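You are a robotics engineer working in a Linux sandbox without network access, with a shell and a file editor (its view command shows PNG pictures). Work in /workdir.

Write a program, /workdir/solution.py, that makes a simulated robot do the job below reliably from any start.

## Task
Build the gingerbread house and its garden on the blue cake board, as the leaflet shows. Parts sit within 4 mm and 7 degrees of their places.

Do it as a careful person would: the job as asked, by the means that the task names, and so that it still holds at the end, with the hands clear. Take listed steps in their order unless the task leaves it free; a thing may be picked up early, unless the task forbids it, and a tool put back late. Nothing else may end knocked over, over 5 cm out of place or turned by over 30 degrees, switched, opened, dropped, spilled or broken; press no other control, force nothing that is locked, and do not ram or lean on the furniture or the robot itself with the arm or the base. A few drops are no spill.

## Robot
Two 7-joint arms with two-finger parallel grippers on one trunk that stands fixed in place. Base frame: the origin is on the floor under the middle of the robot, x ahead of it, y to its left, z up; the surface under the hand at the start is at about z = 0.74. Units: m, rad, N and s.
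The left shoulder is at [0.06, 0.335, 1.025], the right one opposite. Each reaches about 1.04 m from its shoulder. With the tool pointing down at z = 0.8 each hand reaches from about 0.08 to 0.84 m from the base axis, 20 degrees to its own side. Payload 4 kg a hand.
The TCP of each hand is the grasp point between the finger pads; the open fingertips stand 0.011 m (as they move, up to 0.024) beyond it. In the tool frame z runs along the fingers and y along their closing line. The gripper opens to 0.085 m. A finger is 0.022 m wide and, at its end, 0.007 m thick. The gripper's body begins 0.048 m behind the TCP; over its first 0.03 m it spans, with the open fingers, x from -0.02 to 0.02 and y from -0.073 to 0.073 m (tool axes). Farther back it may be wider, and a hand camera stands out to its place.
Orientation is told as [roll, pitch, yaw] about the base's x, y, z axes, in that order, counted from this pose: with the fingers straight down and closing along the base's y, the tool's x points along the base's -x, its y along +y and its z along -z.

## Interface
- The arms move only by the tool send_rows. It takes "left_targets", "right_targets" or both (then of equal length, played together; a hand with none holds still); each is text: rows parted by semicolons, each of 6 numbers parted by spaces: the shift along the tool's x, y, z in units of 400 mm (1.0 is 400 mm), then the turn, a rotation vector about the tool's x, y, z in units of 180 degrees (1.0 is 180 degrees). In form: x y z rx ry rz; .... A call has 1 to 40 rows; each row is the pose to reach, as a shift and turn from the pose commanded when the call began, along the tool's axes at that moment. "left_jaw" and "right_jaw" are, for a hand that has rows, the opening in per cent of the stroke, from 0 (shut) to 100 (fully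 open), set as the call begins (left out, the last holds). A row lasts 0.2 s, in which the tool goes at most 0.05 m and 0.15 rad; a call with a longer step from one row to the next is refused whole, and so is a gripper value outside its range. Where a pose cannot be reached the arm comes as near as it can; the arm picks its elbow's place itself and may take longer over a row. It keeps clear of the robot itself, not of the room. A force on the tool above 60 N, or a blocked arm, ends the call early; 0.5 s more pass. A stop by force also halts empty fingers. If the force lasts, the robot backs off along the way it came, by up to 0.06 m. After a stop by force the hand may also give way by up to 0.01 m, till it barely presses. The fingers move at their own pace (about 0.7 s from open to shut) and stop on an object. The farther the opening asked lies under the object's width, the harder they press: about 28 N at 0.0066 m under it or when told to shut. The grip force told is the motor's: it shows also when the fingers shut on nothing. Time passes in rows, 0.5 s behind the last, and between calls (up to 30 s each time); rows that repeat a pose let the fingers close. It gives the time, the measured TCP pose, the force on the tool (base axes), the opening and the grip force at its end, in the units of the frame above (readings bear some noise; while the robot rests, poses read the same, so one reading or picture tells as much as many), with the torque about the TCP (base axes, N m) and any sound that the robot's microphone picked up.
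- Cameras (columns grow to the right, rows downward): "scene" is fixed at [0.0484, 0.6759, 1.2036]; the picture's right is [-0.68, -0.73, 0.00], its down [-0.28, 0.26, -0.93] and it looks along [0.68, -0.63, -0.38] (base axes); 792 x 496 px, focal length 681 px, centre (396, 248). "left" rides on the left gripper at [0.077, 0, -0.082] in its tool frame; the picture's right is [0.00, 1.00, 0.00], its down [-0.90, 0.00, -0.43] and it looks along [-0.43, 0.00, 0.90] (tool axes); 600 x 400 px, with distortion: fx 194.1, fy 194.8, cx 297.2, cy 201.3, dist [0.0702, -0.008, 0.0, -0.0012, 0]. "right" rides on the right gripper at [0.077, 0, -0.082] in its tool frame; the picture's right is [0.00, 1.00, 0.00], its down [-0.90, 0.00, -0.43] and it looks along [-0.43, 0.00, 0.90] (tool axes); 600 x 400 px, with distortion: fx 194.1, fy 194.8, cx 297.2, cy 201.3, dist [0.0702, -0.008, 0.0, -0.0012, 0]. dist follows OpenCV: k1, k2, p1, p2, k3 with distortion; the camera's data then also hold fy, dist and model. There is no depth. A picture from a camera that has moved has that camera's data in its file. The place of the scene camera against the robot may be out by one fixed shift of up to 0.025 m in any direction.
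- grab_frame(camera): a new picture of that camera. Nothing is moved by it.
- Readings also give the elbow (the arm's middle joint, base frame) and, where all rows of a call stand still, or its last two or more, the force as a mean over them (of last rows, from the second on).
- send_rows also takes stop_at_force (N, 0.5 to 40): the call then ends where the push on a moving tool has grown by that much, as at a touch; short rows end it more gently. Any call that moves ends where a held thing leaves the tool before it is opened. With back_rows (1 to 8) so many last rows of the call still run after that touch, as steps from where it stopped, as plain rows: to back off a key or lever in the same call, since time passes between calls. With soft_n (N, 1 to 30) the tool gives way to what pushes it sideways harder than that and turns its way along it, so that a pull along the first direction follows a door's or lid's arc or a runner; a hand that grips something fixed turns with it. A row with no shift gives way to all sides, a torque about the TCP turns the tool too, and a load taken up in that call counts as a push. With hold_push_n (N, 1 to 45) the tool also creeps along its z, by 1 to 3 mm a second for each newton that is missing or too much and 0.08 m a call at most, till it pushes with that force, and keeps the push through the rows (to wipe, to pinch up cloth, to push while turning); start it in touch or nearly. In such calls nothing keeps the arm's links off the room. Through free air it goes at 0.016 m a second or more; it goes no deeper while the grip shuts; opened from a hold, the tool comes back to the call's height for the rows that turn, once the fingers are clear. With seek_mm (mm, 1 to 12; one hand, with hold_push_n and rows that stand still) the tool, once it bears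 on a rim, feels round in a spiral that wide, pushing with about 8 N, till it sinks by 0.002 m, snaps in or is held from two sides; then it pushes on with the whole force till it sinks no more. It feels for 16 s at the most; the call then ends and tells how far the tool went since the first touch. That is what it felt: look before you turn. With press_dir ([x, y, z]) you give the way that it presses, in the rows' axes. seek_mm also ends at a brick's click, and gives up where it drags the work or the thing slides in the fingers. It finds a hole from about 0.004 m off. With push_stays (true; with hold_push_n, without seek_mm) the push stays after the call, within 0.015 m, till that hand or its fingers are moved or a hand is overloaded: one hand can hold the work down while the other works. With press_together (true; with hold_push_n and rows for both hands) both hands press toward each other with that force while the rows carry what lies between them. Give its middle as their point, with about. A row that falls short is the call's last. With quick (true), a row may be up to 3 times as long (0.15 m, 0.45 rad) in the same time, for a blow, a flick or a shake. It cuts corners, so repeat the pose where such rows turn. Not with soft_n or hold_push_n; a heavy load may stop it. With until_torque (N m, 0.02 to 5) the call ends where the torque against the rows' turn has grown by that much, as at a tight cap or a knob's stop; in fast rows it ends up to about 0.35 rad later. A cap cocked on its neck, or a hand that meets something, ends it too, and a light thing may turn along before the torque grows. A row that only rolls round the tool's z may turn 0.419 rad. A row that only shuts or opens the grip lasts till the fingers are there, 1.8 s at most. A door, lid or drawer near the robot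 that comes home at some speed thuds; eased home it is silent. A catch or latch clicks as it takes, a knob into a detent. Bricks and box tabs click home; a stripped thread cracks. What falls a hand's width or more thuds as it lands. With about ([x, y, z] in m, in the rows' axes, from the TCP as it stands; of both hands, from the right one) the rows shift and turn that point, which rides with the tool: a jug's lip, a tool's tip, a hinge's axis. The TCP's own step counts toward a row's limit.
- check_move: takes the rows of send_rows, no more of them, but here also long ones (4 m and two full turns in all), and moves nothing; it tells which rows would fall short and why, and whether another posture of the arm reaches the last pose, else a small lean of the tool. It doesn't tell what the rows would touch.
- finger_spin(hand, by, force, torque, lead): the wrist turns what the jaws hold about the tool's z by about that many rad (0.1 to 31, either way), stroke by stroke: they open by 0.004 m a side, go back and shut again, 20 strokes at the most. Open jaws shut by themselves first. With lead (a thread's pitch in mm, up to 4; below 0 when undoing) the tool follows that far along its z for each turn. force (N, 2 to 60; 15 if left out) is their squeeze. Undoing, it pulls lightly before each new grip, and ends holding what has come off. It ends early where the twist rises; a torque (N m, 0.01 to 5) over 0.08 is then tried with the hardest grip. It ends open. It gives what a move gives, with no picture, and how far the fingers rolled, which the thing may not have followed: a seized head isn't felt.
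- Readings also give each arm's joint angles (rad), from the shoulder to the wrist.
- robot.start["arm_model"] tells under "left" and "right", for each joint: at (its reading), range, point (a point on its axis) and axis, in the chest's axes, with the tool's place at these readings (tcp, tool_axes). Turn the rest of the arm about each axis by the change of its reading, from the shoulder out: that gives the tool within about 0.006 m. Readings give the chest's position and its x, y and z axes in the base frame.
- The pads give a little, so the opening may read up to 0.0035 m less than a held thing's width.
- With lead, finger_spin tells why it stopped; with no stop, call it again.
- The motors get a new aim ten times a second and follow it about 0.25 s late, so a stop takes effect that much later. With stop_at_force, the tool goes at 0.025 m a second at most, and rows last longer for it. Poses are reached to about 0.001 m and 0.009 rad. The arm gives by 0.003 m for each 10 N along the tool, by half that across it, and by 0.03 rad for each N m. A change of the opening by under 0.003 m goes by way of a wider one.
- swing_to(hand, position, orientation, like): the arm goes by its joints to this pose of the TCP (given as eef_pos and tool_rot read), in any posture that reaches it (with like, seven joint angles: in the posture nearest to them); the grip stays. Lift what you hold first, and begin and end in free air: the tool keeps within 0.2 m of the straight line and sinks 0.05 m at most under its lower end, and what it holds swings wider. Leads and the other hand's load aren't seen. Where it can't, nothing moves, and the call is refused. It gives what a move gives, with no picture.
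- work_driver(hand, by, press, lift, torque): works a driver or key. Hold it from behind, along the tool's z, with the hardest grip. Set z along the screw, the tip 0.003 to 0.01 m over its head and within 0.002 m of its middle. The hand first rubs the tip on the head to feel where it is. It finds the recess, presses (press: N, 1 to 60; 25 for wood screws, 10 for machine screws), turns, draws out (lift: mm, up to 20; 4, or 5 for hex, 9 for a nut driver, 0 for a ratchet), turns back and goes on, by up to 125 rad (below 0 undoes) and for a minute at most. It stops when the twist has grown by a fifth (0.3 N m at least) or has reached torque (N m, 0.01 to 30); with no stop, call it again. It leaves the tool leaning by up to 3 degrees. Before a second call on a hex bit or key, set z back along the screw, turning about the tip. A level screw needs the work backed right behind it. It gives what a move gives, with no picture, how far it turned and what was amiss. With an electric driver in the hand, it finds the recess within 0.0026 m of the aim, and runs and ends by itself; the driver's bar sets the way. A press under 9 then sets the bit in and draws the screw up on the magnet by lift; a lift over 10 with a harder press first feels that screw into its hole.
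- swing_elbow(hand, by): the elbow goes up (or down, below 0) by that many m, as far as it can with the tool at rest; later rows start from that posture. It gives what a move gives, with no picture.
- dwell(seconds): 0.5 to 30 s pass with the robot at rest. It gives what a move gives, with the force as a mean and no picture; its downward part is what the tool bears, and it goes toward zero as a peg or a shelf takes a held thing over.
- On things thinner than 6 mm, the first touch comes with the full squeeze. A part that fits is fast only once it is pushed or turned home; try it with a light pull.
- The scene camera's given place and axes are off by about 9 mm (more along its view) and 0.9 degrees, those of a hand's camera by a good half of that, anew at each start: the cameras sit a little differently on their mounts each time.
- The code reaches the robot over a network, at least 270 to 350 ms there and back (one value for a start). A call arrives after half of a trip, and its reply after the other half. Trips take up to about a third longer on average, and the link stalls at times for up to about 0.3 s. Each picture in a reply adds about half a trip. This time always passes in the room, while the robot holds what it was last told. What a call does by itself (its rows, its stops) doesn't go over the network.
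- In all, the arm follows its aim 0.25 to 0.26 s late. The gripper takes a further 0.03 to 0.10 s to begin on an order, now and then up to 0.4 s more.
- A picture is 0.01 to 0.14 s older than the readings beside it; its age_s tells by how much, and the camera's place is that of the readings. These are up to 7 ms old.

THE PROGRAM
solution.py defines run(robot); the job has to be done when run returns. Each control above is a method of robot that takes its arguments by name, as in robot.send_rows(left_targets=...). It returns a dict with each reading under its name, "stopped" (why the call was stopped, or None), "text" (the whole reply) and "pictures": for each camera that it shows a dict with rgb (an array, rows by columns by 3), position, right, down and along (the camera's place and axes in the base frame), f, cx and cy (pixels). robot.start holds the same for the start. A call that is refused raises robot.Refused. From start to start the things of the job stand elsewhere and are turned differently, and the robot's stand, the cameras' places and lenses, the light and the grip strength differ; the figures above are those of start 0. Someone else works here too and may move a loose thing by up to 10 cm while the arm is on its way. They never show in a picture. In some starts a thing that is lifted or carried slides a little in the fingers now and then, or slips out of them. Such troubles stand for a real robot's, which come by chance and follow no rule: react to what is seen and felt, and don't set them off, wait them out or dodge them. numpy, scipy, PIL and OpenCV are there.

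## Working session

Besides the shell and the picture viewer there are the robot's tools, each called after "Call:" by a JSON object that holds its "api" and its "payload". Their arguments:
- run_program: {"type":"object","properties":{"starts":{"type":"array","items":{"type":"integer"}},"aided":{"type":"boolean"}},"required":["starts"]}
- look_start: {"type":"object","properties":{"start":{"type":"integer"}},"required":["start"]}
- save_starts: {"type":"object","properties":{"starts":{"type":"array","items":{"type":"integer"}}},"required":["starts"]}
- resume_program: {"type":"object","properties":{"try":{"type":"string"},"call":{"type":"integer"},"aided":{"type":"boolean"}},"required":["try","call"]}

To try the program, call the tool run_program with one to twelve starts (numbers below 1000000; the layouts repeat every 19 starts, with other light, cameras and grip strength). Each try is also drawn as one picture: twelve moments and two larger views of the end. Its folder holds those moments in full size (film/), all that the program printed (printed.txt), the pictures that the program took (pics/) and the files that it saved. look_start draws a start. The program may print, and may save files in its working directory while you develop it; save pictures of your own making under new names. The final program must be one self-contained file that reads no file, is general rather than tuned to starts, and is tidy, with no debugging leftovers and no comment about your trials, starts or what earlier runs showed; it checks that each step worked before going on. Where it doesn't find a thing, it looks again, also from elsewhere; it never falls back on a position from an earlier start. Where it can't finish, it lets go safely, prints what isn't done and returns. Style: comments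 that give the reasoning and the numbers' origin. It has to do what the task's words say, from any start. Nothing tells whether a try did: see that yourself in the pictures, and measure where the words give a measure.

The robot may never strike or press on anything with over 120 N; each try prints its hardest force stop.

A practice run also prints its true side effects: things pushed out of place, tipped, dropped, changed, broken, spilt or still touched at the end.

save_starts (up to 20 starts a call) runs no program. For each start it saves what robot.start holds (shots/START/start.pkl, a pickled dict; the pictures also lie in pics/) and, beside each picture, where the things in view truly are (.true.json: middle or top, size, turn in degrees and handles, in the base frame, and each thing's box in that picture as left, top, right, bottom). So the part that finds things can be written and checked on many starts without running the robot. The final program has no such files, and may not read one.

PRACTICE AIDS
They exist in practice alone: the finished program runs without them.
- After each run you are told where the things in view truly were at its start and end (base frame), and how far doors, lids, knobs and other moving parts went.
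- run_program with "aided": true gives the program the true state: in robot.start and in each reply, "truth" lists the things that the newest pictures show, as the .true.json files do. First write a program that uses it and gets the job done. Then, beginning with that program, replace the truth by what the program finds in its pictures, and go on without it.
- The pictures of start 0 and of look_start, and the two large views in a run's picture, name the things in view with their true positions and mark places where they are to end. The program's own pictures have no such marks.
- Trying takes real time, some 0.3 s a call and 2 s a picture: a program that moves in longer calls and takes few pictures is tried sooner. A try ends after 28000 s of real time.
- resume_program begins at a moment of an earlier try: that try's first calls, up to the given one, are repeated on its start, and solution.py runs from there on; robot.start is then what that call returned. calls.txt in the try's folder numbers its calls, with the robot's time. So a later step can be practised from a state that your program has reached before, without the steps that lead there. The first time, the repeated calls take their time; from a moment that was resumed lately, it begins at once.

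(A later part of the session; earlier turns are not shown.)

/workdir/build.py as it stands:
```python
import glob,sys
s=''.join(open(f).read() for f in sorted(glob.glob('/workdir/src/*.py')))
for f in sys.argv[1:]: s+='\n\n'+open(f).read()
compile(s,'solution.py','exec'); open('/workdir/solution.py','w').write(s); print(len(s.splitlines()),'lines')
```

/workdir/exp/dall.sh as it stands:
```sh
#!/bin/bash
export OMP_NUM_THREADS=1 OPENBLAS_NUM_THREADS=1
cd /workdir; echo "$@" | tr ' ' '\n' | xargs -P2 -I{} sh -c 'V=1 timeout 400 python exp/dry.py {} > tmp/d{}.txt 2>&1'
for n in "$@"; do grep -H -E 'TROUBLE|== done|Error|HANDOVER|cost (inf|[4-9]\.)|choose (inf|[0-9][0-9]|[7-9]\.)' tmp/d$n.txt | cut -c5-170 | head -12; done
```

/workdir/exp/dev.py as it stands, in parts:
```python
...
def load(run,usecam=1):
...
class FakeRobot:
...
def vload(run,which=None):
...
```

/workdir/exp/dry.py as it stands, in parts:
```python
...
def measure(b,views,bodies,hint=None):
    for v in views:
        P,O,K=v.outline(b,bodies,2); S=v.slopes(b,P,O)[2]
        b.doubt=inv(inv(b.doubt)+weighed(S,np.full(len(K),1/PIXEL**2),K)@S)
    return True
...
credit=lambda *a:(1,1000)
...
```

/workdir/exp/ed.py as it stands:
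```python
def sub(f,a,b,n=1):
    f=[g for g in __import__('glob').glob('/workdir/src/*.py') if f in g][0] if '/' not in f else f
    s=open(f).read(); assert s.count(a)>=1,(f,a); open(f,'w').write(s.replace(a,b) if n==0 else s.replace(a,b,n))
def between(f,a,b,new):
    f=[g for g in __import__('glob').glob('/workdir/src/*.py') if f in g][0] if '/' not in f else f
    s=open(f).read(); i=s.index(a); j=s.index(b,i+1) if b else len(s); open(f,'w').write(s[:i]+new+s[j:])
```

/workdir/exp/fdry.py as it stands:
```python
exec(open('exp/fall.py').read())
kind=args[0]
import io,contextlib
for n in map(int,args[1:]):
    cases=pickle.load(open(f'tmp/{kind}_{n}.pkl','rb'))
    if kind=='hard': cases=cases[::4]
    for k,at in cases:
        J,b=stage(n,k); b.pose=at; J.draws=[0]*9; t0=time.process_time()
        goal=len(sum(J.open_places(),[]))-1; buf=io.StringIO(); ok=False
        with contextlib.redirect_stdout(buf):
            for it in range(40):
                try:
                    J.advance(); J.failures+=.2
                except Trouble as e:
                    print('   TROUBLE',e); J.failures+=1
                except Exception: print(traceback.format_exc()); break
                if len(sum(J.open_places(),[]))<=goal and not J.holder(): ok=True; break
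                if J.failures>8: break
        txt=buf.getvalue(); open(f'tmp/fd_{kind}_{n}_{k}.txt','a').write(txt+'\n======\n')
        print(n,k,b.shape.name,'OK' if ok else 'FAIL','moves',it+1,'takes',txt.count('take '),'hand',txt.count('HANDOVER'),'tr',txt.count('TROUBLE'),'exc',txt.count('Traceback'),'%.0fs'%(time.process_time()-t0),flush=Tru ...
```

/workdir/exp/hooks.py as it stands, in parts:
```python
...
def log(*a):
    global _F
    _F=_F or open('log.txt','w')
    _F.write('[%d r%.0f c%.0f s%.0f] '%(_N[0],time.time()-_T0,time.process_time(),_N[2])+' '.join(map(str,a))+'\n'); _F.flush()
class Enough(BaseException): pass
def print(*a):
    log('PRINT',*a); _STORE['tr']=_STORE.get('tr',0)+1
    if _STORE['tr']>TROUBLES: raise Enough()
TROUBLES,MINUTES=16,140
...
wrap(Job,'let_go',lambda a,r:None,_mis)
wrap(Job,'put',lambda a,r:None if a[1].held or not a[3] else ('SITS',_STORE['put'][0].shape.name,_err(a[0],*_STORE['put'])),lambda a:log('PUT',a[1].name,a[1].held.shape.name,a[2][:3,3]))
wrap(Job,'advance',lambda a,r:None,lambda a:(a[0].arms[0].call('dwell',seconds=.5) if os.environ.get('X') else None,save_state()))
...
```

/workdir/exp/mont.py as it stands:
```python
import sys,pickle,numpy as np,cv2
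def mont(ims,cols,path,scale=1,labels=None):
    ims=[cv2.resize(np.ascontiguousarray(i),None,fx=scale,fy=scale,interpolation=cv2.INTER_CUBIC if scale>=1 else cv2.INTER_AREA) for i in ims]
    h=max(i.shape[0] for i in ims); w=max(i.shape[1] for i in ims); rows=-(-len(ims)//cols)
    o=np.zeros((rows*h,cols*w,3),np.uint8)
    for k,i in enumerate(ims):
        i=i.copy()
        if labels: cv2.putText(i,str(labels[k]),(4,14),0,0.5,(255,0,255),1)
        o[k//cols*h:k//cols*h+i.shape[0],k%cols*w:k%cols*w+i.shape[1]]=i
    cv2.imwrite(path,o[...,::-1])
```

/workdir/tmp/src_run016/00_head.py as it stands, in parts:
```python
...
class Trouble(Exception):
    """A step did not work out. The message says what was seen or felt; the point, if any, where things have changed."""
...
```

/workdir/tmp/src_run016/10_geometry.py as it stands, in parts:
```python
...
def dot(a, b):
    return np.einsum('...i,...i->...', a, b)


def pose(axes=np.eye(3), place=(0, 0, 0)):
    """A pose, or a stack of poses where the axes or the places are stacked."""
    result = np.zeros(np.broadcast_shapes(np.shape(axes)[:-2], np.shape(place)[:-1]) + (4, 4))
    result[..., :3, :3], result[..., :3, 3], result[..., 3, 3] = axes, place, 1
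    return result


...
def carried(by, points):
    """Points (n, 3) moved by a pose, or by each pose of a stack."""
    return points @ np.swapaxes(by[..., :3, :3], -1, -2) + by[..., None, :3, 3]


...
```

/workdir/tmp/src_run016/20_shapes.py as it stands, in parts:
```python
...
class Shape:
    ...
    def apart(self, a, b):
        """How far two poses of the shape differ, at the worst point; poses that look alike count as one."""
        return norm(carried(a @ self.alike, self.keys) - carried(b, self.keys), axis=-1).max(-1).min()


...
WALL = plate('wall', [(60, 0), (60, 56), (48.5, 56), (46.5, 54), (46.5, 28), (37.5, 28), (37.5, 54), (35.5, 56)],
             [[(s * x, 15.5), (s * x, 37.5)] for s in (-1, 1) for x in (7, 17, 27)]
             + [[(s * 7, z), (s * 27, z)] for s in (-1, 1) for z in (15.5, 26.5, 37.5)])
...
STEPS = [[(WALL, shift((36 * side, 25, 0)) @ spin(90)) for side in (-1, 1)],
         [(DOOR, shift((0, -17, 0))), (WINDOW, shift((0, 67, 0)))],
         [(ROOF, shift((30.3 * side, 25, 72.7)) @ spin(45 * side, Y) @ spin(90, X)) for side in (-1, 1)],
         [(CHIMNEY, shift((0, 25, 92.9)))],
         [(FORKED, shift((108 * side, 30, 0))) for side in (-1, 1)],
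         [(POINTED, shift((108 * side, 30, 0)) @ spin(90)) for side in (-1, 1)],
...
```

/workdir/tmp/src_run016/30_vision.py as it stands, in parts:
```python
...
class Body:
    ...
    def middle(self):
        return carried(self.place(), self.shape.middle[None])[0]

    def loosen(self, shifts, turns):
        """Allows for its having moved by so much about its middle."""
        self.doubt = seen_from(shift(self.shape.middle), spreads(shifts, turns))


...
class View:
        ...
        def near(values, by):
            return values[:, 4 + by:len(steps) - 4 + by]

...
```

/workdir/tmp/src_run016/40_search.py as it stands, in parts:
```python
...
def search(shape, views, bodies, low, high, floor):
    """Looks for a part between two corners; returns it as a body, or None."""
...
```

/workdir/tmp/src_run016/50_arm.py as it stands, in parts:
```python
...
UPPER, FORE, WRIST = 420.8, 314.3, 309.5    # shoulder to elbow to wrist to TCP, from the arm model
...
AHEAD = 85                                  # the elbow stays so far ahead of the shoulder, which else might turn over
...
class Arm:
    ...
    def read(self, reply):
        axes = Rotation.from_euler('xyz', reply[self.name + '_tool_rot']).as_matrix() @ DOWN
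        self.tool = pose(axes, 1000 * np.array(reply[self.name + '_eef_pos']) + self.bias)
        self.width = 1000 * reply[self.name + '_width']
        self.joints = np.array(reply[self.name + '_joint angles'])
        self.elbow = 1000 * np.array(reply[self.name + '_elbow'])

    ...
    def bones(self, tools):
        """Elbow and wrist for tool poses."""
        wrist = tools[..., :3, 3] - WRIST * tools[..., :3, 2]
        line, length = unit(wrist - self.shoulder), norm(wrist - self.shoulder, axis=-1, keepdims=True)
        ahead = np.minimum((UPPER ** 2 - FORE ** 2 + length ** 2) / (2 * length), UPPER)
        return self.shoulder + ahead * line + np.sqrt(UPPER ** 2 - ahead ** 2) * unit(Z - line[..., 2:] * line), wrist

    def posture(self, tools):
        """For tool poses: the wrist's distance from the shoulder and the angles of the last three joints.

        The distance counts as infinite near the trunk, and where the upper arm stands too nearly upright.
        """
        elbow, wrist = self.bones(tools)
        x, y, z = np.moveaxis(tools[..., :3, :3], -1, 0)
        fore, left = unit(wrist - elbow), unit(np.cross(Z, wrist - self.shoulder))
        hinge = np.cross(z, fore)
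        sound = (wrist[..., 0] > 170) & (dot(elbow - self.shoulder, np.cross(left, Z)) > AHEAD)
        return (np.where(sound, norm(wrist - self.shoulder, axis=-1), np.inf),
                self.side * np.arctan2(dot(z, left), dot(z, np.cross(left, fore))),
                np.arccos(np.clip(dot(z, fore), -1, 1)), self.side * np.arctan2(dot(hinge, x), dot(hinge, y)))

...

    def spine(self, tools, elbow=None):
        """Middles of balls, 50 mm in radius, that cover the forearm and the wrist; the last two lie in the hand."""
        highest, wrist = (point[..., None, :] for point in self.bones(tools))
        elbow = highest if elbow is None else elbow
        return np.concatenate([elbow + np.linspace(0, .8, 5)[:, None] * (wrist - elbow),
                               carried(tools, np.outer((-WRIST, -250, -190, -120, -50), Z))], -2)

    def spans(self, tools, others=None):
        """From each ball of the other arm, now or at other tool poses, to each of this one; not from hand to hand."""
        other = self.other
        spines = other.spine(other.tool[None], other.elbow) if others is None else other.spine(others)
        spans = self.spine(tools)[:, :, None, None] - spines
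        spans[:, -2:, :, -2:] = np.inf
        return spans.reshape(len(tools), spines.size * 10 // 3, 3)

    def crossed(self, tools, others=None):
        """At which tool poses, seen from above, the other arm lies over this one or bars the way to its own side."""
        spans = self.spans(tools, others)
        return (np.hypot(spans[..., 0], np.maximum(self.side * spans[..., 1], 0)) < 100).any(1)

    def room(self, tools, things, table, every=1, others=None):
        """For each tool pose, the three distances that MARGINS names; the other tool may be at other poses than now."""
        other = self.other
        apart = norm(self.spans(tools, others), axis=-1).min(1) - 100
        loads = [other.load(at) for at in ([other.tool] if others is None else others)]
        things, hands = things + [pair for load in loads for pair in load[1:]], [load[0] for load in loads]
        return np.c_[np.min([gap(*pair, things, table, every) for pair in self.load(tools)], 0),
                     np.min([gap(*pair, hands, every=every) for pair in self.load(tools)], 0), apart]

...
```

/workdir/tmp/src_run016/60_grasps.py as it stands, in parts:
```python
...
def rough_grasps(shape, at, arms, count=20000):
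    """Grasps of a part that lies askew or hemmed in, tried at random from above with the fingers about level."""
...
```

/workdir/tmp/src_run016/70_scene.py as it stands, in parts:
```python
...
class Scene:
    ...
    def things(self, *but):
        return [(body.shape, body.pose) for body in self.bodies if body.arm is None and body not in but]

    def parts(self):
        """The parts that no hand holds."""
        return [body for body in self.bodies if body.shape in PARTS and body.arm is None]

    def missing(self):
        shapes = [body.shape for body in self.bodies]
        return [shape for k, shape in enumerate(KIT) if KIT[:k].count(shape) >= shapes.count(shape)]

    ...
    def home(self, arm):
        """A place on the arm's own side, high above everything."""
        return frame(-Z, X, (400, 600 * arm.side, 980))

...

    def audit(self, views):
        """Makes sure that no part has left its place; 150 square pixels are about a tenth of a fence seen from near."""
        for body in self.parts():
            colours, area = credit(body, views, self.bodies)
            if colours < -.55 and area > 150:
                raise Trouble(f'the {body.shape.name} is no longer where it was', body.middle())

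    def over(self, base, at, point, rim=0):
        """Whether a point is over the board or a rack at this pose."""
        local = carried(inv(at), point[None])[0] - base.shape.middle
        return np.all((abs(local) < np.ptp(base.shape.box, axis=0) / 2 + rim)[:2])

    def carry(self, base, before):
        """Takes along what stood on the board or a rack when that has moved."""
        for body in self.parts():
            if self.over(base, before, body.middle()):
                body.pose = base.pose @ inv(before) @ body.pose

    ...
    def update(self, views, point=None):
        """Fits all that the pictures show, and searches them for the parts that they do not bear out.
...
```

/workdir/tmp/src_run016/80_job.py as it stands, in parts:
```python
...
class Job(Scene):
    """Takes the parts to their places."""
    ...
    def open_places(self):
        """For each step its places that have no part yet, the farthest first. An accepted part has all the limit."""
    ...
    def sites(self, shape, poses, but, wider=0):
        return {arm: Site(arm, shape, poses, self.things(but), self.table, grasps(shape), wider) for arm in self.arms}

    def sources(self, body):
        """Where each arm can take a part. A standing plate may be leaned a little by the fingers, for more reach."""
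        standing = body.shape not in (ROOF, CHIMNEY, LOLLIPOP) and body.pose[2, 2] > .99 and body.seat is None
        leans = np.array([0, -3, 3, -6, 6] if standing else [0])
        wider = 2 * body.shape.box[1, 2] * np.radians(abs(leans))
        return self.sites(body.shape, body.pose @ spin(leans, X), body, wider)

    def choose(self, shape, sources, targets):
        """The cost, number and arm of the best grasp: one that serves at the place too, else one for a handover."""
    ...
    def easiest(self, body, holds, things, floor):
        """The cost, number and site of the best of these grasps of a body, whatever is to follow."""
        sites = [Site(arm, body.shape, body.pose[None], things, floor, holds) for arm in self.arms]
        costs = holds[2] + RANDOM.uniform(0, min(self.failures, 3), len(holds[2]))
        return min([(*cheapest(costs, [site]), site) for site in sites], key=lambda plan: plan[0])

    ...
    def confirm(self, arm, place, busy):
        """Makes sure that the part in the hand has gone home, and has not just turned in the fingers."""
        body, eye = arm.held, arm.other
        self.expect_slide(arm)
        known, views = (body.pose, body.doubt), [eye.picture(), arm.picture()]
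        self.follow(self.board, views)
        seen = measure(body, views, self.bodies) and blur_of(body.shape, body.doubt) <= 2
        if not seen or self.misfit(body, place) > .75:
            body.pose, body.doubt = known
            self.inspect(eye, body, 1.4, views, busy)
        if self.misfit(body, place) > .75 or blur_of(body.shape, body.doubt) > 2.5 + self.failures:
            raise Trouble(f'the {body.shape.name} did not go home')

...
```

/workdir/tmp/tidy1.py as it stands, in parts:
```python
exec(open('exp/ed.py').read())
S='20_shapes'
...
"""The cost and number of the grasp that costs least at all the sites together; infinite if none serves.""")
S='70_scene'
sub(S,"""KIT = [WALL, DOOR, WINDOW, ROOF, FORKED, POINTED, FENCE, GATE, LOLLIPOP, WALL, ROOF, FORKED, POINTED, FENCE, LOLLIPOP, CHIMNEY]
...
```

```bash
cd /workdir && cat > tmp/a.py <<'EOF'
exec(open('exp/dev.py').read())
import re
for R in ('016_start22','014_start20','014_start32'):
    A,V=vload(R,[0]); L=open(f'runs/{R}/log.txt').read(); seen=set()
    for f in sorted(glob.glob(f'runs/{R}/chk*.pkl')):
        n=int(re.findall(r'chk(\d+)',f)[0]); h,P,S=pickle.load(open(f,'rb'))
        for a,(t,q,e) in zip(A.values(),S): a.tool,a.joints,a.elbow=t,q,e
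        a=A[h]; o=a.other; t=re.search(r'\[%d [^\n]*CHECK[^\n]*\(row (\d+): ([^;]*)'%n,L); k=int(t[1])-1
        if (h,t[2],tuple(P[k,:3,3].round(-1))) in seen: continue
        seen.add((h,t[2],tuple(P[k,:3,3].round(-1))))
        up=o.shoulder+np.linspace(0,1,9)[:,None]*(o.elbow-o.shoulder); s=a.spine(P[k:k+1])[0]
        d=norm(s[:,None]-up,axis=-1); i,j=np.unravel_index(d.argmin(),d.shape)
        cam=carried(P[k],np.array([[87,0,-150.],[-58,0,-100]]))
        print(R[-7:],n,h,t[2],'row',k+1,P[k,:3,3].round(),'wrist',a.bones(P[k])[1].round(),'to upper %.0f (%d,%d)'%(d.min(),i,j),'cam %.0f'%norm(cam[:,None]-up,axis=-1).min(),'apart',a.room(P[k:k+1],[],0)[0].round(),'elbow off',[int(norm(x.elbow-x.bones(x.tool)[0])) for x in (a,o)],o.elbow.round())
EOF
export OMP_NUM_THREADS=1 OPENBLAS_NUM_THREADS=1; python tmp/a.py
```

```text
start22 704 left the arm would meet the other arm row 8 [ 312. -312.  878.] wrist [ 213. -333. 1170.] to upper 97 (5,4) cam 144 apart [ 30.  30. 141.] elbow off [54, 52] [ 208. -384. 1414.]
start22 897 right the arm would meet the other arm row 1 [405.  97. 879.] wrist [ 218.  268. 1058.] to upper 61 (5,3) cam 176 apart [ 30.  30. 161.] elbow off [257, 41] [ 434.  279. 1207.]
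start22 903 left the arm would meet the other arm row 7 [ 486. -126.  944.] wrist [ 546.  -85. 1244.] to upper 418 (0,8) cam 434 apart [ 30.  30. 214.] elbow off [6, 257] [ -30.   80. 1045.]
start22 904 left the arm would meet the other arm row 6 [ 488. -113.  928.] wrist [ 555.  -71. 1228.] to upper 423 (0,8) cam 438 apart [ 30.  30. 213.] elbow off [6, 257] [ -30.   80. 1045.]
start20 474 right the arm would meet the robot's body row 9 [ 417.  100. 1000.] wrist [ 263.  170. 1259.] to upper 72 (5,7) cam 163 apart [30. 30.  2.] elbow off [30, 62] [ 324.  212. 1328.]
start32 1004 right the arm would meet the other arm row 11 [303. 252. 898.] wrist [ 230.  259. 1199.] to upper 77 (6,4) cam 121 apart [30. 30. 93.] elbow off [30, 15] [ 391.  328. 1282.]
start32 1100 right the arm would meet the other arm row 6 [361. 253. 924.] wrist [ 231.  259. 1205.] to upper 74 (6,4) cam 86 apart [30. 30. 99.] elbow off [21, 60] [ 431.  317. 1223.]
start32 1103 right the arm would meet the other arm row 9 [365. 261. 956.] wrist [ 275.  205. 1247.] to upper 100 (7,5) cam 69 apart [30. 30. 75.] elbow off [21, 60] [ 431.  317. 1223.]
start32 1109 right the arm would meet the other arm row 7 [359. 218. 933.] wrist [ 283.  277. 1227.] to upper 63 (6,5) cam 84 apart [30. 24. 53.] elbow off [21, 60] [ 431.  317. 1223.]
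start32 985 right the arm would meet the other arm row 4 [313. 244. 837.] wrist [ 267.  265. 1143.] to upper 78 (5,5) cam 205 apart [30. 30. 96.] elbow off [4, 15] [ 391.  328. 1282.]
```

```bash
cd /workdir && cat > tmp/e.py <<'EOF'
exec(open('exp/ed.py').read())
S='50_arm'
sub(S,"""        The distance counts as infinite near the trunk, and where the upper arm stands too nearly upright.
""","""        The distance counts as infinite near the trunk, near the other upper arm even when that is at home,
        and where this upper arm stands too nearly upright.
""")
sub(S,"""        sound = (wrist[..., 0] > 170) & (dot(elbow - self.shoulder, np.cross(left, Z)) > AHEAD)
""","""        sound = (wrist[..., 0] > 170) & (norm(wrist[..., :2] - (120, -355 * self.side), axis=-1) > 130)
        sound &= dot(elbow - self.shoulder, np.cross(left, Z)) > AHEAD
""")
between(S,"    def spine(self","    def room(self",'''    def spine(self, tools, elbow=None):
        """Middles of balls, 50 mm in radius, that cover the arm: three the upper arm, the last two the hand."""
        highest, wrist = (point[..., None, :] for point in self.bones(tools))
        elbow = highest if elbow is None else np.broadcast_to(elbow, highest.shape)
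        return np.concatenate([elbow + np.linspace(.6, .2, 3)[:, None] * (self.shoulder - elbow),
                               elbow + np.linspace(0, .8, 5)[:, None] * (wrist - elbow),
                               carried(tools, np.outer((-WRIST, -250, -190, -120, -50), Z))], -2)

    def spans(self, tools, others=None):
        """From each ball of the other arm, now or at other tool poses, to each of this one; not from hand to hand."""
        other = self.other
        spines = other.spine(other.tool[None], other.elbow) if others is None else other.spine(others)
        spans = self.spine(tools)[:, :, None, None] - spines
        spans[:, -2:, :, -2:] = np.inf
        return spans

    def crossed(self, tools, others=None):
        """At which tool poses, seen from above, the other forearm lies over this one or bars its way home."""
        spans = self.spans(tools, others)[:, 3:, :, 3:]
        return (np.hypot(spans[..., 0], np.maximum(self.side * spans[..., 1], 0)) < 100).any((1, 2, 3))

''')
sub(S,"norm(self.spans(tools, others), axis=-1).min(1) - 100","norm(self.spans(tools, others), axis=-1).min((1, 2, 3)) - 100")
S='70_scene'
between(S,"    def audit(self","    def over(self",'''    def audit(self, views):
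        """Makes sure that no part has left its place; 150 square pixels are about a tenth of a fence seen from near.

        A plate that has tipped leaves much of its colour in the same pixels, so in doubt its edges must fit too.
        """
        for body in self.parts():
            colours, area = credit(body, views, self.bodies)
            gone = colours < -.55 and area > 150
            if not gone and colours < .6 and area > 1300 and body.seat is not None:
                known = body.pose, body.doubt
                body.loosen(1.5, .03)
                gone = not measure(body, views, self.bodies) or body.shape.apart(body.pose, known[0]) > 6
                body.pose, body.doubt = known
            if gone:
                raise Trouble(f'the {body.shape.name} is no longer where it was', body.middle())

''')
sub('80_job',"did not go home')","did not go home', body.middle())")
sub('/workdir/exp/hooks.py',"if a[1].held or not a[3] else","if a[1].held or not a[3:] or not a[3] else")
EOF
python tmp/e.py && grep -n "spine\|spans" src/*.py exp/dry.py exp/fdry.py | grep -v "^src/50" ; bash exp/dall.sh 3 17 2 9
```

```text
src/20_shapes.py:252:    def channel(x, y, way, spans, stop):
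src/20_shapes.py:256:            for span in spans:
d3.txt:      choose 31.9 right 9.9s
d3.txt:== done 3 True calls 313 rows 2030 pics 130 cpu 89 MB 310
d17.txt:      choose 31.4 right 11.1s
d17.txt:== done 17 True calls 335 rows 2163 pics 134 cpu 74 MB 294
d2.txt:      choose 9.3 right 7.5s
d2.txt:      choose 15.0 right 10.3s
d2.txt:      choose 14.4 right 4.1s
d2.txt:== done 2 True calls 318 rows 2010 pics 129 cpu 87 MB 298
d9.txt:      choose 9.1 right 10.9s
d9.txt:      choose 8.4 right 9.5s
d9.txt:== done 9 True calls 334 rows 2076 pics 129 cpu 91 MB 283
```

```bash
cd /workdir && grep -n -B1 -A7 "choose 31.9" tmp/d3.txt | cut -c1-150; ls runs/016_start24/state02* ; sed -n '272,277p' runs/016_start24/calls.txt | cut -c1-150; grep -l "state" exp/*.py
```

```text
38-      choose 4.1 left 1.4s
39:      choose 31.9 right 9.9s
40-   take left lollipop w23 at [ 0. 18. 64.] z [-0.   -0.83 -0.57] y [ 0.  -0.6  0.8] lean 23 wider 0 
41-   put lollipop lean 56 blur 1.27 cost 1.5 t56
42-      choose 5.9 right 8.0s
43-   take right lollipop w23 at [-3. 18. 62.] z [ 0.15 -0.86 -0.49] y [-1.  -0.1 -0.1] lean 21 wider 0 
44-   put lollipop lean 61 blur 1.31 cost 2.1 t67
45-      choose 2.1 left 5.9s
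46-      choose 2.5 right 5.2s
runs/016_start24/state0215.pkl
runs/016_start24/state0233.pkl
runs/016_start24/state0249.pkl
runs/016_start24/state0274.pkl
runs/016_start24/state0292.pkl
272 409.1 s grab_frame
273 413.6 s send_rows
274 414.7 s send_rows
275 415.1 s check_move
276 416.9 s send_rows
277 417.3 s grab_frame
exp/dry.py
exp/fall.py
exp/hooks.py
exp/l8.py
exp/m1.py
exp/m2.py
```

```bash
cd /workdir && cat > exp/res.py <<'EOF'
_run=run; MINUTES=30
_adv=Job.advance
def _a(s):
    if len(sum(s.open_places(),[]))<=13: raise Enough()
    return _adv(s)
Job.advance=_a
def run(robot): _run(robot,'/workdir/runs/016_start24/state0274.pkl')
EOF
python build.py exp/hooks.py exp/res.py
```

```text
2453 lines
```

Call:
{"api": "resume_program", "payload": {"try": "016_start24", "call": 274}}

```text
start 24: the program ran to its end; ended at 463 s after 27 calls; force stops 0; side effects: none; picture: runs/017_start24/film.png
truly, at the start (base frame, m): blue cake board middle [0.638, 0.068, 0.752], turned -92.0 degrees; gingerbread door gable middle [0.612, 0.374, 0.797], turned -70.0 degrees; gingerbread window gable middle [0.673, 0.397, 0.797], turned -70.0 degrees; gingerbread wall middle [0.489, 0.33, 0.776], turned -70.0 degrees; forked tree half middle [0.443, 0.457, 0.78], turned -70.0 degrees; pointed tree half middle [0.565, 0.501, 0.795], turned -70.0 degrees; gingerbread fence middle [0.541, -0.173, 0.766], turned -92.0 degrees; gingerbread roof panel middle [0.75, -0.252, 0.762], turned 16.0 degrees; lollipop middle [0.566, -0.448, 0.748], turned 66.0 degrees; gingerbread wall middle [0.551, 0.352, 0.776], turned -70.0 degrees; forked tree half middle [0.504, 0.479, 0.78], turned -70.0 degrees; pointed tree half middle [0.626, 0.524, 0.795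], turned -70.0 degrees; gingerbread fence middle [0.537, -0.297, 0.766], turned -92.0 degrees; gingerbread roof panel middle [0.621, -0.321, 0.769], turned 178.0 degrees; lollipop middle [0.423, -0.046, 0.748], turned -100.0 degrees; gingerbread gate middle [0.472, -0.144, 0.77], turned -92.0 degrees
truly, at the end (base frame, m): blue cake board middle [0.638, 0.068, 0.752], turned -92.0 degrees; gingerbread door gable middle [0.612, 0.374, 0.797], turned -70.0 degrees; gingerbread window gable middle [0.705, 0.064, 0.801], turned -92.0 degrees; gingerbread wall middle [0.664, 0.102, 0.78], turned 178.0 degrees; forked tree half middle [0.443, 0.457, 0.78], turned -70.0 degrees; pointed tree half middle [0.565, 0.501, 0.795], turned -70.0 degrees; gingerbread fence middle [0.541, -0.173, 0.766], turned -92.0 degrees; gingerbread roof panel middle [0.75, -0.252, 0.762], turned 16.0 degrees; lollipop middle [0.566, -0.448, 0.748], turned 66.0 degrees; gingerbread wall middle [0.662, 0.03, 0.78], turned -2.0 degrees; forked tree half middle [0.504, 0.479, 0.78], turned -70.0 degrees; pointed tree half middle [0.626, 0.524, 0.795], turned -70.0 degrees; gingerbread fence middle [0.537, -0.297, 0.766], turned -92.0 degrees; gingerbread roof panel middle [0.621, -0.321, 0.769], turned 178.0 degrees; lollipop middle [0.423, -0.046, 0.748], turned -100.0 degrees; gingerbread gate middle [0.472, -0.144, 0.77], turned -92.0 degrees
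```

```bash
cd /workdir && cat > tmp/a.py <<'EOF'
exec(open('exp/dev.py').read())
R='016_start24'
for ns in ([51,52],[61,62,63],[66,67,68],[126,127,128]):
    A,V=vload(R,ns); vs=list(V.values())
    j=Job(FakeRobot(pickle.load(open(f'runs/{R}/lens.pkl','rb')))); j.arms=A['left'],A['right']; j.bodies=vs[-1].bodies; j.board=j.bodies[0]; j.table=740.4
    for b in j.bodies:
        if b.arm: b.arm.held=b
    for a in j.arms: a.tool=vs[-1].tools[a]
    j.open_places()
    try: j.audit(vs); print(ns,'no alarm')
    except Trouble as t:
        ok=j.update(vs,t.point); ws=[b for b in j.parts() if b.shape is WALL]
        print(ns,t,ok,[(b.middle().round().tolist(),b.pose[:3,2].round(2).tolist()) for b in ws],[s.name for s in j.missing()])
b=[b for b in ws if b.pose[2,2]<.9][0]; j.open_places()
for a in j.arms: a.held=None; a.tool=j.home(a)
t=time.time(); print(j.choose(WALL,j.sources(b),j.sites(WALL,j.board.pose@STEPS[0][1][1]@WALL.alike,b))[:2],time.time()-t)
h=rough_grasps(WALL,b.pose,j.arms); print(j.easiest(b,h,j.things(b),j.table)[0])
EOF
export OMP_NUM_THREADS=1 OPENBLAS_NUM_THREADS=1; python tmp/a.py
```

```text
[51, 52] the wall is no longer where it was True [([665.0, 103.0, 780.0], [-0.0, -0.01, 1.0]), ([663.0, 8.0, 765.0], [-0.04, -1.0, -0.05])] []
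[61, 62, 63] the wall is no longer where it was True [([665.0, 103.0, 780.0], [-0.01, -0.01, 1.0]), ([662.0, 7.0, 765.0], [-0.04, -1.0, -0.04])] []
[66, 67, 68] the wall is no longer where it was True [([666.0, 103.0, 780.0], [-0.01, -0.01, 1.0]), ([664.0, 7.0, 765.0], [-0.03, -1.0, -0.04])] []
[126, 127, 128] no alarm
(inf, 0) 15.617292881011963
7.869727445384839
```

```bash
cd /workdir && python build.py exp/hooks.py && rm -rf tmp/src_run018 && cp -r src tmp/src_run018
```

```text
2444 lines
```

Call:
{"api": "run_program", "payload": {"starts": [39,59,42,44,45,51,74,33]}}

```text
start 39: the program ran to its end; ended at 1841 s after 1152 calls; force stops 0; side effects: none; picture: runs/018_start39/film.png
truly, at the start (base frame, m): blue cake board middle [0.595, 0.117, 0.752], turned 79.0 degrees; gingerbread door gable middle [0.596, 0.387, 0.797], turned -91.0 degrees; gingerbread window gable middle [0.661, 0.386, 0.797], turned -91.0 degrees; gingerbread wall middle [0.466, 0.389, 0.776], turned -91.0 degrees; forked tree half middle [0.467, 0.524, 0.78], turned -91.0 degrees; pointed tree half middle [0.597, 0.522, 0.795], turned -91.0 degrees; gingerbread fence middle [0.508, -0.179, 0.766], turned -81.0 degrees; gingerbread roof panel middle [0.637, -0.161, 0.77], turned -81.0 degrees; lollipop middle [0.56, -0.315, 0.756], turned 45.0 degrees; gingerbread wall middle [0.531, 0.388, 0.776], turned -91.0 degrees; forked tree half middle [0.532, 0.523, 0.78], turned -91.0 degrees; pointed tree half middle [0.662, 0.521, 0.795], turned -91.0 degrees; gingerbread fence middle [0.527, -0.302, 0.766], turned -81.0 degrees; gingerbread roof panel middle [0.732, -0.253, 0.763], turned 106.0 degrees; lollipop middle [0.588, -0.259, 0.76], turned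 -119.0 degrees; gingerbread gate middle [0.435, -0.164, 0.77], turned -81.0 degrees
truly, at the end (base frame, m): blue cake board middle [0.595, 0.117, 0.752], turned 79.0 degrees; gingerbread door gable middle [0.613, 0.114, 0.801], turned 79.0 degrees; gingerbread window gable middle [0.529, 0.13, 0.801], turned 79.0 degrees; gingerbread wall middle [0.577, 0.157, 0.78], turned 169.0 degrees; forked tree half middle [0.586, 0.229, 0.784], turned 80.0 degrees; pointed tree half middle [0.586, 0.229, 0.799], turned 170.0 degrees; gingerbread fence middle [0.691, 0.191, 0.77], turned -100.0 degrees; gingerbread roof panel middle [0.577, 0.157, 0.831], turned 79.0 degrees; lollipop middle [0.614, 0.032, 0.784], turned -156.0 degrees; gingerbread wall middle [0.564, 0.086, 0.78], turned 169.0 degrees; forked tree half middle [0.546, 0.017, 0.784], turned -100.0 degrees; pointed tree half middle [0.546, 0.016, 0.799], turned 170.0 degrees; gingerbread fence middle [0.658, 0.013, 0.77], turned 79.0 degrees; gingerbread roof panel middle [0.563, 0.087, 0.831], turned -101.0 degrees; lollipop middle [0.645, 0.189, 0.784], turned -21.0 degrees; gingerbread gate middle [0.674, 0.102, 0.774], turned -101.0 degrees

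start 59: the program ran to its end; ended at 2947 s after 1826 calls; force stops 0; side effects: none; picture: runs/018_start59/film.png
truly, at the start (base frame, m): blue cake board middle [0.71, 0.074, 0.752], turned -179.0 degrees; gingerbread door gable middle [0.707, 0.35, 0.797], turned -77.0 degrees; gingerbread window gable middle [0.77, 0.364, 0.797], turned -77.0 degrees; gingerbread wall middle [0.58, 0.321, 0.776], turned -77.0 degrees; forked tree half middle [0.551, 0.453, 0.78], turned -77.0 degrees; pointed tree half middle [0.677, 0.481, 0.795], turned -77.0 degrees; gingerbread fence middle [0.606, -0.183, 0.766], turned -83.0 degrees; gingerbread roof panel middle [0.714, -0.153, 0.77], turned -124.0 degrees; lollipop middle [0.908, -0.161, 0.748], turned -164.0 degrees; gingerbread wall middle [0.644, 0.335, 0.776], turned -77.0 degrees; forked tree half middle [0.614, 0.467, 0.78], turned -77.0 degrees; pointed tree half middle [0.741, 0.496, 0.795], turned -77.0 degrees; gingerbread fence middle [0.621, -0.306, 0.766], turned -83.0 degrees; gingerbread roof panel middle [0.789, -0.295, 0.77], turned 139.0 degrees; lollipop middle [0.568, -0.175, 0.756], turned -158.0 degrees; gingerbread gate middle [0.533, -0.166, 0.77], turned -83.0 degrees
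truly, at the end (base frame, m): blue cake board middle [0.67, 0.072, 0.752], turned 180.0 degrees; gingerbread door gable middle [0.67, 0.09, 0.801], turned 180.0 degrees; gingerbread window gable middle [0.669, 0.006, 0.801], turned -1.0 degrees; gingerbread wall middle [0.706, 0.047, 0.78], turned -91.0 degrees; forked tree half middle [0.561, 0.043, 0.784], turned 0.0 degrees; pointed tree half middle [0.778, 0.042, 0.799], turned 89.0 degrees; gingerbread fence middle [0.761, 0.151, 0.77], turned 0.0 degrees; gingerbread roof panel middle [0.633, 0.048, 0.831], turned -1.0 degrees; lollipop middle [0.75, 0.107, 0.784], turned 44.0 degrees; gingerbread wall middle [0.634, 0.048, 0.78], turned -91.0 degrees; forked tree half middle [0.778, 0.042, 0.784], turned 0.0 degrees; pointed tree half middle [0.56, 0.044, 0.799], turned 89.0 degrees; gingerbread fence middle [0.58, 0.154, 0.77], turned 180.0 degrees; gingerbread roof panel middle [0.705, 0.049, 0.831], turned 179.0 degrees; lollipop middle [0.591, 0.109, 0.784], turned 23.0 degrees; gingerbread gate middle [0.671, 0.153, 0.774], turned 180.0 degrees

start 42: the program ran to its end; ended at 2202 s after 1421 calls; force stops 0; side effects: none; picture: runs/018_start42/film.png
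truly, at the start (base frame, m): blue cake board middle [0.549, -0.011, 0.752], turned -77.0 degrees; gingerbread door gable middle [0.543, 0.272, 0.797], turned -103.0 degrees; gingerbread window gable middle [0.606, 0.257, 0.797], turned -103.0 degrees; gingerbread wall middle [0.416, 0.302, 0.776], turned -103.0 degrees; forked tree half middle [0.447, 0.434, 0.78], turned -103.0 degrees; pointed tree half middle [0.574, 0.404, 0.795], turned -103.0 degrees; gingerbread fence middle [0.48, -0.283, 0.766], turned -90.0 degrees; gingerbread roof panel middle [0.584, -0.263, 0.769], turned -179.0 degrees; lollipop middle [0.379, -0.137, 0.748], turned -117.0 degrees; gingerbread wall middle [0.48, 0.287, 0.776], turned -103.0 degrees; forked tree half middle [0.511, 0.419, 0.78], turned -103.0 degrees; pointed tree half middle [0.637, 0.389, 0.795], turned -103.0 degrees; gingerbread fence middle [0.48, -0.407, 0.766], turned -90.0 degrees; gingerbread roof panel middle [0.675, -0.454, 0.763], turned 171.0 degrees; lollipop middle [0.511, -0.547, 0.748], turned 133.0 degrees; gingerbread gate middle [0.41, -0.257, 0.77], turned -90.0 degrees
truly, at the end (base frame, m): blue cake board middle [0.549, -0.01, 0.752], turned -77.0 degrees; gingerbread door gable middle [0.532, -0.014, 0.801], turned -77.0 degrees; gingerbread window gable middle [0.614, 0.006, 0.801], turned 103.0 degrees; gingerbread wall middle [0.581, -0.04, 0.78], turned 13.0 degrees; pointed tree half middle [0.555, 0.102, 0.799], turned 12.0 degrees; gingerbread fence middle [0.49, -0.116, 0.77], turned 103.0 degrees; gingerbread roof panel middle [0.566, 0.031, 0.831], turned -77.0 degrees; lollipop middle [0.532, -0.096, 0.784], turned 167.0 degrees; gingerbread wall middle [0.566, 0.031,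 0.78], turned -167.0 degrees; forked tree half middle [0.554, 0.102, 0.784], turned -77.0 degrees; gingerbread fence middle [0.451, 0.061, 0.77], turned -77.0 degrees; gingerbread roof panel middle [0.582, -0.039, 0.831], turned 103.0 degrees; lollipop middle [0.498, 0.062, 0.784], turned 57.0 degrees; gingerbread gate middle [0.47, -0.028, 0.774], turned 103.0 degrees; gingerbread chimney middle [0.572, -0.004, 0.867], turned -77.0 degrees; cheese mould middle [0.525, -0.845, 0.77], turned -90.0 degrees

start 44: the program ran to its end; ended at 2166 s after 1362 calls; force stops 0; side effects: none; picture: runs/018_start44/film.png
truly, at the start (base frame, m): blue cake board middle [0.565, 0.101, 0.752], turned -4.0 degrees; gingerbread door gable middle [0.586, 0.305, 0.797], turned -91.0 degrees; gingerbread window gable middle [0.651, 0.304, 0.797], turned -91.0 degrees; gingerbread wall middle [0.456, 0.306, 0.776], turned -91.0 degrees; forked tree half middle [0.457, 0.441, 0.78], turned -91.0 degrees; pointed tree half middle [0.587, 0.44, 0.795], turned -91.0 degrees; gingerbread fence middle [0.517, -0.157, 0.766], turned -88.0 degrees; gingerbread roof panel middle [0.662, -0.272, 0.77], turned 88.0 degrees; lollipop middle [0.471, -0.041, 0.748], turned -16.0 degrees; gingerbread wall middle [0.521, 0.305, 0.776], turned -91.0 degrees; forked tree half middle [0.522, 0.44, 0.78], turned -91.0 degrees; pointed tree half middle [0.652, 0.439, 0.795], turned -91.0 degrees; gingerbread fence middle [0.522, -0.281, 0.766], turned -88.0 degrees; gingerbread roof panel middle [0.51, -0.423, 0.752], turned 101.0 degrees; lollipop middle [0.663, -0.082, 0.752], turned -167.0 degrees; gingerbread gate middle [0.446, -0.134, 0.77], turned -88.0 degrees
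truly, at the end (base frame, m): blue cake board middle [0.565, 0.101, 0.752], turned -4.0 degrees; gingerbread door gable middle [0.564, 0.084, 0.801], turned -4.0 degrees; gingerbread window gable middle [0.569, 0.169, 0.801], turned 176.0 degrees; forked tree half middle [0.674, 0.125, 0.784], turned 176.0 degrees; pointed tree half middle [0.675, 0.125, 0.799], turned 86.0 degrees; gingerbread fence middle [0.47, 0.027, 0.77], turned -4.0 degrees; gingerbread roof panel middle [0.603, 0.124, 0.831], turned 177.0 degrees; lollipop middle [0.642, 0.061, 0.784], turned -55.0 degrees; gingerbread wall middle [0.53, 0.129, 0.78], turned 87.0 degrees; forked tree half middle [0.459, 0.137, 0.784], turned -4.0 degrees; pointed tree half middle [0.459, 0.137, 0.799], turned 86.0 degrees; gingerbread fence middle [0.65, 0.016, 0.77], turned 176.0 degrees; gingerbread roof panel middle [0.531, 0.13, 0.831], turned 177.0 degrees; lollipop middle [0.483, 0.071, 0.784], turned 131.0 degrees; gingerbread gate middle [0.559, 0.021, 0.774], turned 176.0 degrees; gingerbread chimney middle [0.567, 0.127, 0.867], turned 177.0 degrees

start 45: the program ran to its end; ended at 1909 s after 1173 calls; force stops 0; side effects: none; picture: runs/018_start45/film.png
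truly, at the start (base frame, m): blue cake board middle [0.542, 0.042, 0.752], turned -166.0 degrees; gingerbread door gable middle [0.563, 0.308, 0.797], turned -86.0 degrees; gingerbread window gable middle [0.628, 0.312, 0.797], turned -86.0 degrees; gingerbread wall middle [0.433, 0.299, 0.776], turned -86.0 degrees; forked tree half middle [0.424, 0.434, 0.78], turned -86.0 degrees; pointed tree half middle [0.554, 0.442, 0.795], turned -86.0 degrees; gingerbread fence middle [0.497, -0.274, 0.766], turned -101.0 degrees; gingerbread roof panel middle [0.651, -0.268, 0.77], turned 22.0 degrees; lollipop middle [0.774, -0.337, 0.748], turned 133.0 degrees; gingerbread wall middle [0.498, 0.303, 0.776], turned -86.0 degrees; forked tree half middle [0.489, 0.438, 0.78], turned -86.0 degrees; pointed tree half middle [0.619, 0.447, 0.795], turned -86.0 degrees; gingerbread fence middle [0.473, -0.396, 0.766], turned -101.0 degrees; gingerbread roof panel middle [0.548, -0.481, 0.768], turned 173.0 degrees; lollipop middle [0.354, -0.404, 0.753], turned 17.0 degrees; gingerbread gate middle [0.433, -0.235, 0.77], turned -101.0 degrees
truly, at the end (base frame, m): blue cake board middle [0.542, 0.042, 0.752], turned -166.0 degrees; gingerbread door gable middle [0.539, 0.058, 0.801], turned -167.0 degrees; gingerbread window gable middle [0.558, -0.024, 0.801], turned -167.0 degrees; gingerbread wall middle [0.584, 0.025, 0.78], turned -77.0 degrees; forked tree half middle [0.655, 0.038, 0.784], turned -166.0 degrees; pointed tree half middle [0.655, 0.038, 0.799], turned -76.0 degrees; gingerbread fence middle [0.435, 0.099, 0.77], turned 14.0 degrees; gingerbread roof panel middle [0.583, 0.026, 0.831], turned 13.0 degrees; lollipop middle [0.456, 0.057, 0.784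], turned 145.0 degrees; gingerbread wall middle [0.514, 0.009, 0.78], turned -77.0 degrees; forked tree half middle [0.444, -0.013, 0.784], turned -166.0 degrees; pointed tree half middle [0.443, -0.012, 0.799], turned 104.0 degrees; gingerbread fence middle [0.611, 0.142, 0.77], turned 14.0 degrees; gingerbread roof panel middle [0.513, 0.009, 0.831], turned 13.0 degrees; lollipop middle [0.612, 0.095, 0.784], turned 67.0 degrees; gingerbread gate middle [0.524, 0.12, 0.774], turned 13.0 degrees

start 51: the program ran to its end; ended at 1723 s after 1105 calls; force stops 0; side effects: none; picture: runs/018_start51/film.png
truly, at the start (base frame, m): blue cake board middle [0.572, 0.089, 0.752], turned -1.0 degrees; gingerbread door gable middle [0.583, 0.325, 0.797], turned -92.0 degrees; gingerbread window gable middle [0.648, 0.322, 0.797], turned -92.0 degrees; gingerbread wall middle [0.453, 0.33, 0.776], turned -92.0 degrees; forked tree half middle [0.459, 0.465, 0.78], turned -92.0 degrees; pointed tree half middle [0.589, 0.459, 0.795], turned -92.0 degrees; gingerbread fence middle [0.548, -0.127, 0.766], turned -88.0 degrees; gingerbread roof panel middle [0.678, -0.125, 0.77], turned -88.0 degrees; lollipop middle [0.469, -0.342, 0.748], turned -37.0 degrees; gingerbread wall middle [0.518, 0.327, 0.776], turned -92.0 degrees; forked tree half middle [0.524, 0.462, 0.78], turned -92.0 degrees; pointed tree half middle [0.654, 0.457, 0.795], turned -92.0 degrees; gingerbread fence middle [0.552, -0.251, 0.766], turned -88.0 degrees; gingerbread roof panel middle [0.726, -0.263, 0.769], turned 82.0 degrees; lollipop middle [0.412, -0.332, 0.748], turned -170.0 degrees; gingerbread gate middle [0.478, -0.103, 0.77], turned -88.0 degrees
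truly, at the end (base frame, m): blue cake board middle [0.572, 0.089, 0.752], turned -1.0 degrees; gingerbread door gable middle [0.571, 0.071, 0.801], turned -1.0 degrees; gingerbread window gable middle [0.573, 0.156, 0.801], turned 179.0 degrees; gingerbread wall middle [0.608, 0.113, 0.78], turned 89.0 degrees; forked tree half middle [0.681, 0.116, 0.784], turned 179.0 degrees; pointed tree half middle [0.681, 0.117, 0.799], turned -91.0 degrees; gingerbread fence middle [0.66, 0.006, 0.77], turned -2.0 degrees; gingerbread roof panel middle [0.608, 0.113, 0.831], turned -1.0 degrees; lollipop middle [0.491, 0.056, 0.784], turned 93.0 degrees; gingerbread wall middle [0.536, 0.114, 0.78], turned 89.0 degrees; forked tree half middle [0.464, 0.121, 0.784], turned -1.0 degrees; pointed tree half middle [0.464, 0.121, 0.799], turned 89.0 degrees; gingerbread fence middle [0.48, 0.011, 0.77], turned -2.0 degrees; gingerbread roof panel middle [0.536, 0.115, 0.831], turned 179.0 degrees; lollipop middle [0.651, 0.052, 0.784], turned -170.0 degrees; gingerbread chimney middle [0.572, 0.115, 0.867], turned 179.0 degrees

start 74: the program ran to its end; ended at 853 s after 544 calls; force stops 0; side effects: none; picture: runs/018_start74/film.png
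truly, at the start (base frame, m): blue cake board middle [0.73, 0.102, 0.752], turned 89.0 degrees; gingerbread door gable middle [0.716, 0.365, 0.797], turned -104.0 degrees; gingerbread window gable middle [0.78, 0.349, 0.797], turned -104.0 degrees; gingerbread wall middle [0.59, 0.396, 0.776], turned -104.0 degrees; forked tree half middle [0.622, 0.527, 0.78], turned -104.0 degrees; pointed tree half middle [0.748, 0.496, 0.795], turned -104.0 degrees; gingerbread fence middle [0.617, -0.176, 0.766], turned -91.0 degrees; gingerbread roof panel middle [0.747, -0.181, 0.77], turned -91.0 degrees; lollipop middle [0.528, -0.371, 0.751], turned -29.0 degrees; gingerbread wall middle [0.653, 0.38, 0.776], turned -104.0 degrees; forked tree half middle [0.685, 0.511, 0.78], turned -104.0 degrees; pointed tree half middle [0.812, 0.481, 0.795], turned -104.0 degrees; gingerbread fence middle [0.614, -0.3, 0.766], turned -91.0 degrees; gingerbread roof panel middle [0.825, -0.324, 0.763], turned -155.0 degrees; lollipop middle [0.596, -0.411, 0.748], turned -9.0 degrees; gingerbread gate middle [0.547, -0.149, 0.77], turned -91.0 degrees
truly, at the end (base frame, m): blue cake board middle [0.699, 0.104, 0.752], turned 87.0 degrees; gingerbread door gable middle [0.716, 0.103, 0.801], turned 87.0 degrees; gingerbread window gable middle [0.632, 0.108, 0.801], turned -93.0 degrees; gingerbread wall middle [0.676, 0.141, 0.78], turned -3.0 degrees; forked tree half middle [0.622, 0.527, 0.78], turned -104.0 degrees; pointed tree half middle [0.748, 0.496, 0.795], turned -104.0 degrees; gingerbread fence middle [0.617, -0.176, 0.766], turned -91.0 degrees; gingerbread roof panel middle [0.747, -0.181, 0.77], turned -91.0 degrees; lollipop middle [0.528, -0.371, 0.751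], turned -29.0 degrees; gingerbread wall middle [0.672, 0.069, 0.78], turned 177.0 degrees; forked tree half middle [0.685, 0.511, 0.78], turned -104.0 degrees; pointed tree half middle [0.812, 0.481, 0.795], turned -104.0 degrees; gingerbread fence middle [0.614, -0.3, 0.766], turned -91.0 degrees; gingerbread roof panel middle [0.778, -0.325, 0.77], turned -116.0 degrees; lollipop middle [0.596, -0.411, 0.748], turned -9.0 degrees; gingerbread gate middle [0.547, -0.149, 0.77], turned -91.0 degrees

start 33: the program ran to its end; ended at 1698 s after 1110 calls; force stops 0; side effects: none; picture: runs/018_start33/film.png
truly, at the start (base frame, m): blue cake board middle [0.577, 0.031, 0.752], turned -100.0 degrees; gingerbread door gable middle [0.656, 0.3, 0.797], turned -92.0 degrees; gingerbread window gable middle [0.721, 0.298, 0.797], turned -92.0 degrees; gingerbread wall middle [0.526, 0.305, 0.776], turned -92.0 degrees; forked tree half middle [0.531, 0.44, 0.78], turned -92.0 degrees; pointed tree half middle [0.661, 0.435, 0.795], turned -92.0 degrees; gingerbread fence middle [0.58, -0.233, 0.766], turned -90.0 degrees; gingerbread roof panel middle [0.679, -0.225, 0.77], turned 47.0 degrees; lollipop middle [0.541, -0.442, 0.748], turned 55.0 degrees; gingerbread wall middle [0.591, 0.303, 0.776], turned -92.0 degrees; forked tree half middle [0.596, 0.438, 0.78], turned -92.0 degrees; pointed tree half middle [0.726, 0.433, 0.795], turned -92.0 degrees; gingerbread fence middle [0.58, -0.357, 0.766], turned -90.0 degrees; gingerbread roof panel middle [0.672, -0.427, 0.767], turned -61.0 degrees; lollipop middle [0.474, -0.211, 0.753], turned 153.0 degrees; gingerbread gate middle [0.51, -0.207, 0.77], turned -90.0 degrees
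truly, at the end (base frame, m): blue cake board middle [0.577, 0.031, 0.752], turned -100.0 degrees; gingerbread door gable middle [0.559, 0.034, 0.801], turned -100.0 degrees; gingerbread window gable middle [0.642, 0.02, 0.801], turned -100.0 degrees; gingerbread wall middle [0.607, 0.062, 0.78], turned 170.0 degrees; forked tree half middle [0.623, 0.132, 0.784], turned 81.0 degrees; pointed tree half middle [0.624, 0.132, 0.799], turned 171.0 degrees; gingerbread fence middle [0.513, 0.133, 0.77], turned -100.0 degrees; gingerbread roof panel middle [0.596, -0.009, 0.831], turned -100.0 degrees; lollipop middle [0.555, 0.115, 0.784], turned 69.0 degrees; gingerbread wall middle [0.595, -0.009, 0.78], turned 170.0 degrees; forked tree half middle [0.589, -0.082, 0.784], turned 81.0 degrees; pointed tree half middle [0.589, -0.082, 0.799], turned 171.0 degrees; gingerbread fence middle [0.483, -0.045, 0.77], turned 80.0 degrees; gingerbread roof panel middle [0.609, 0.062, 0.831], turned 80.0 degrees; lollipop middle [0.529, -0.043, 0.784], turned 158.0 degrees; gingerbread gate middle [0.497, 0.045, 0.774], turned 81.0 degrees
```

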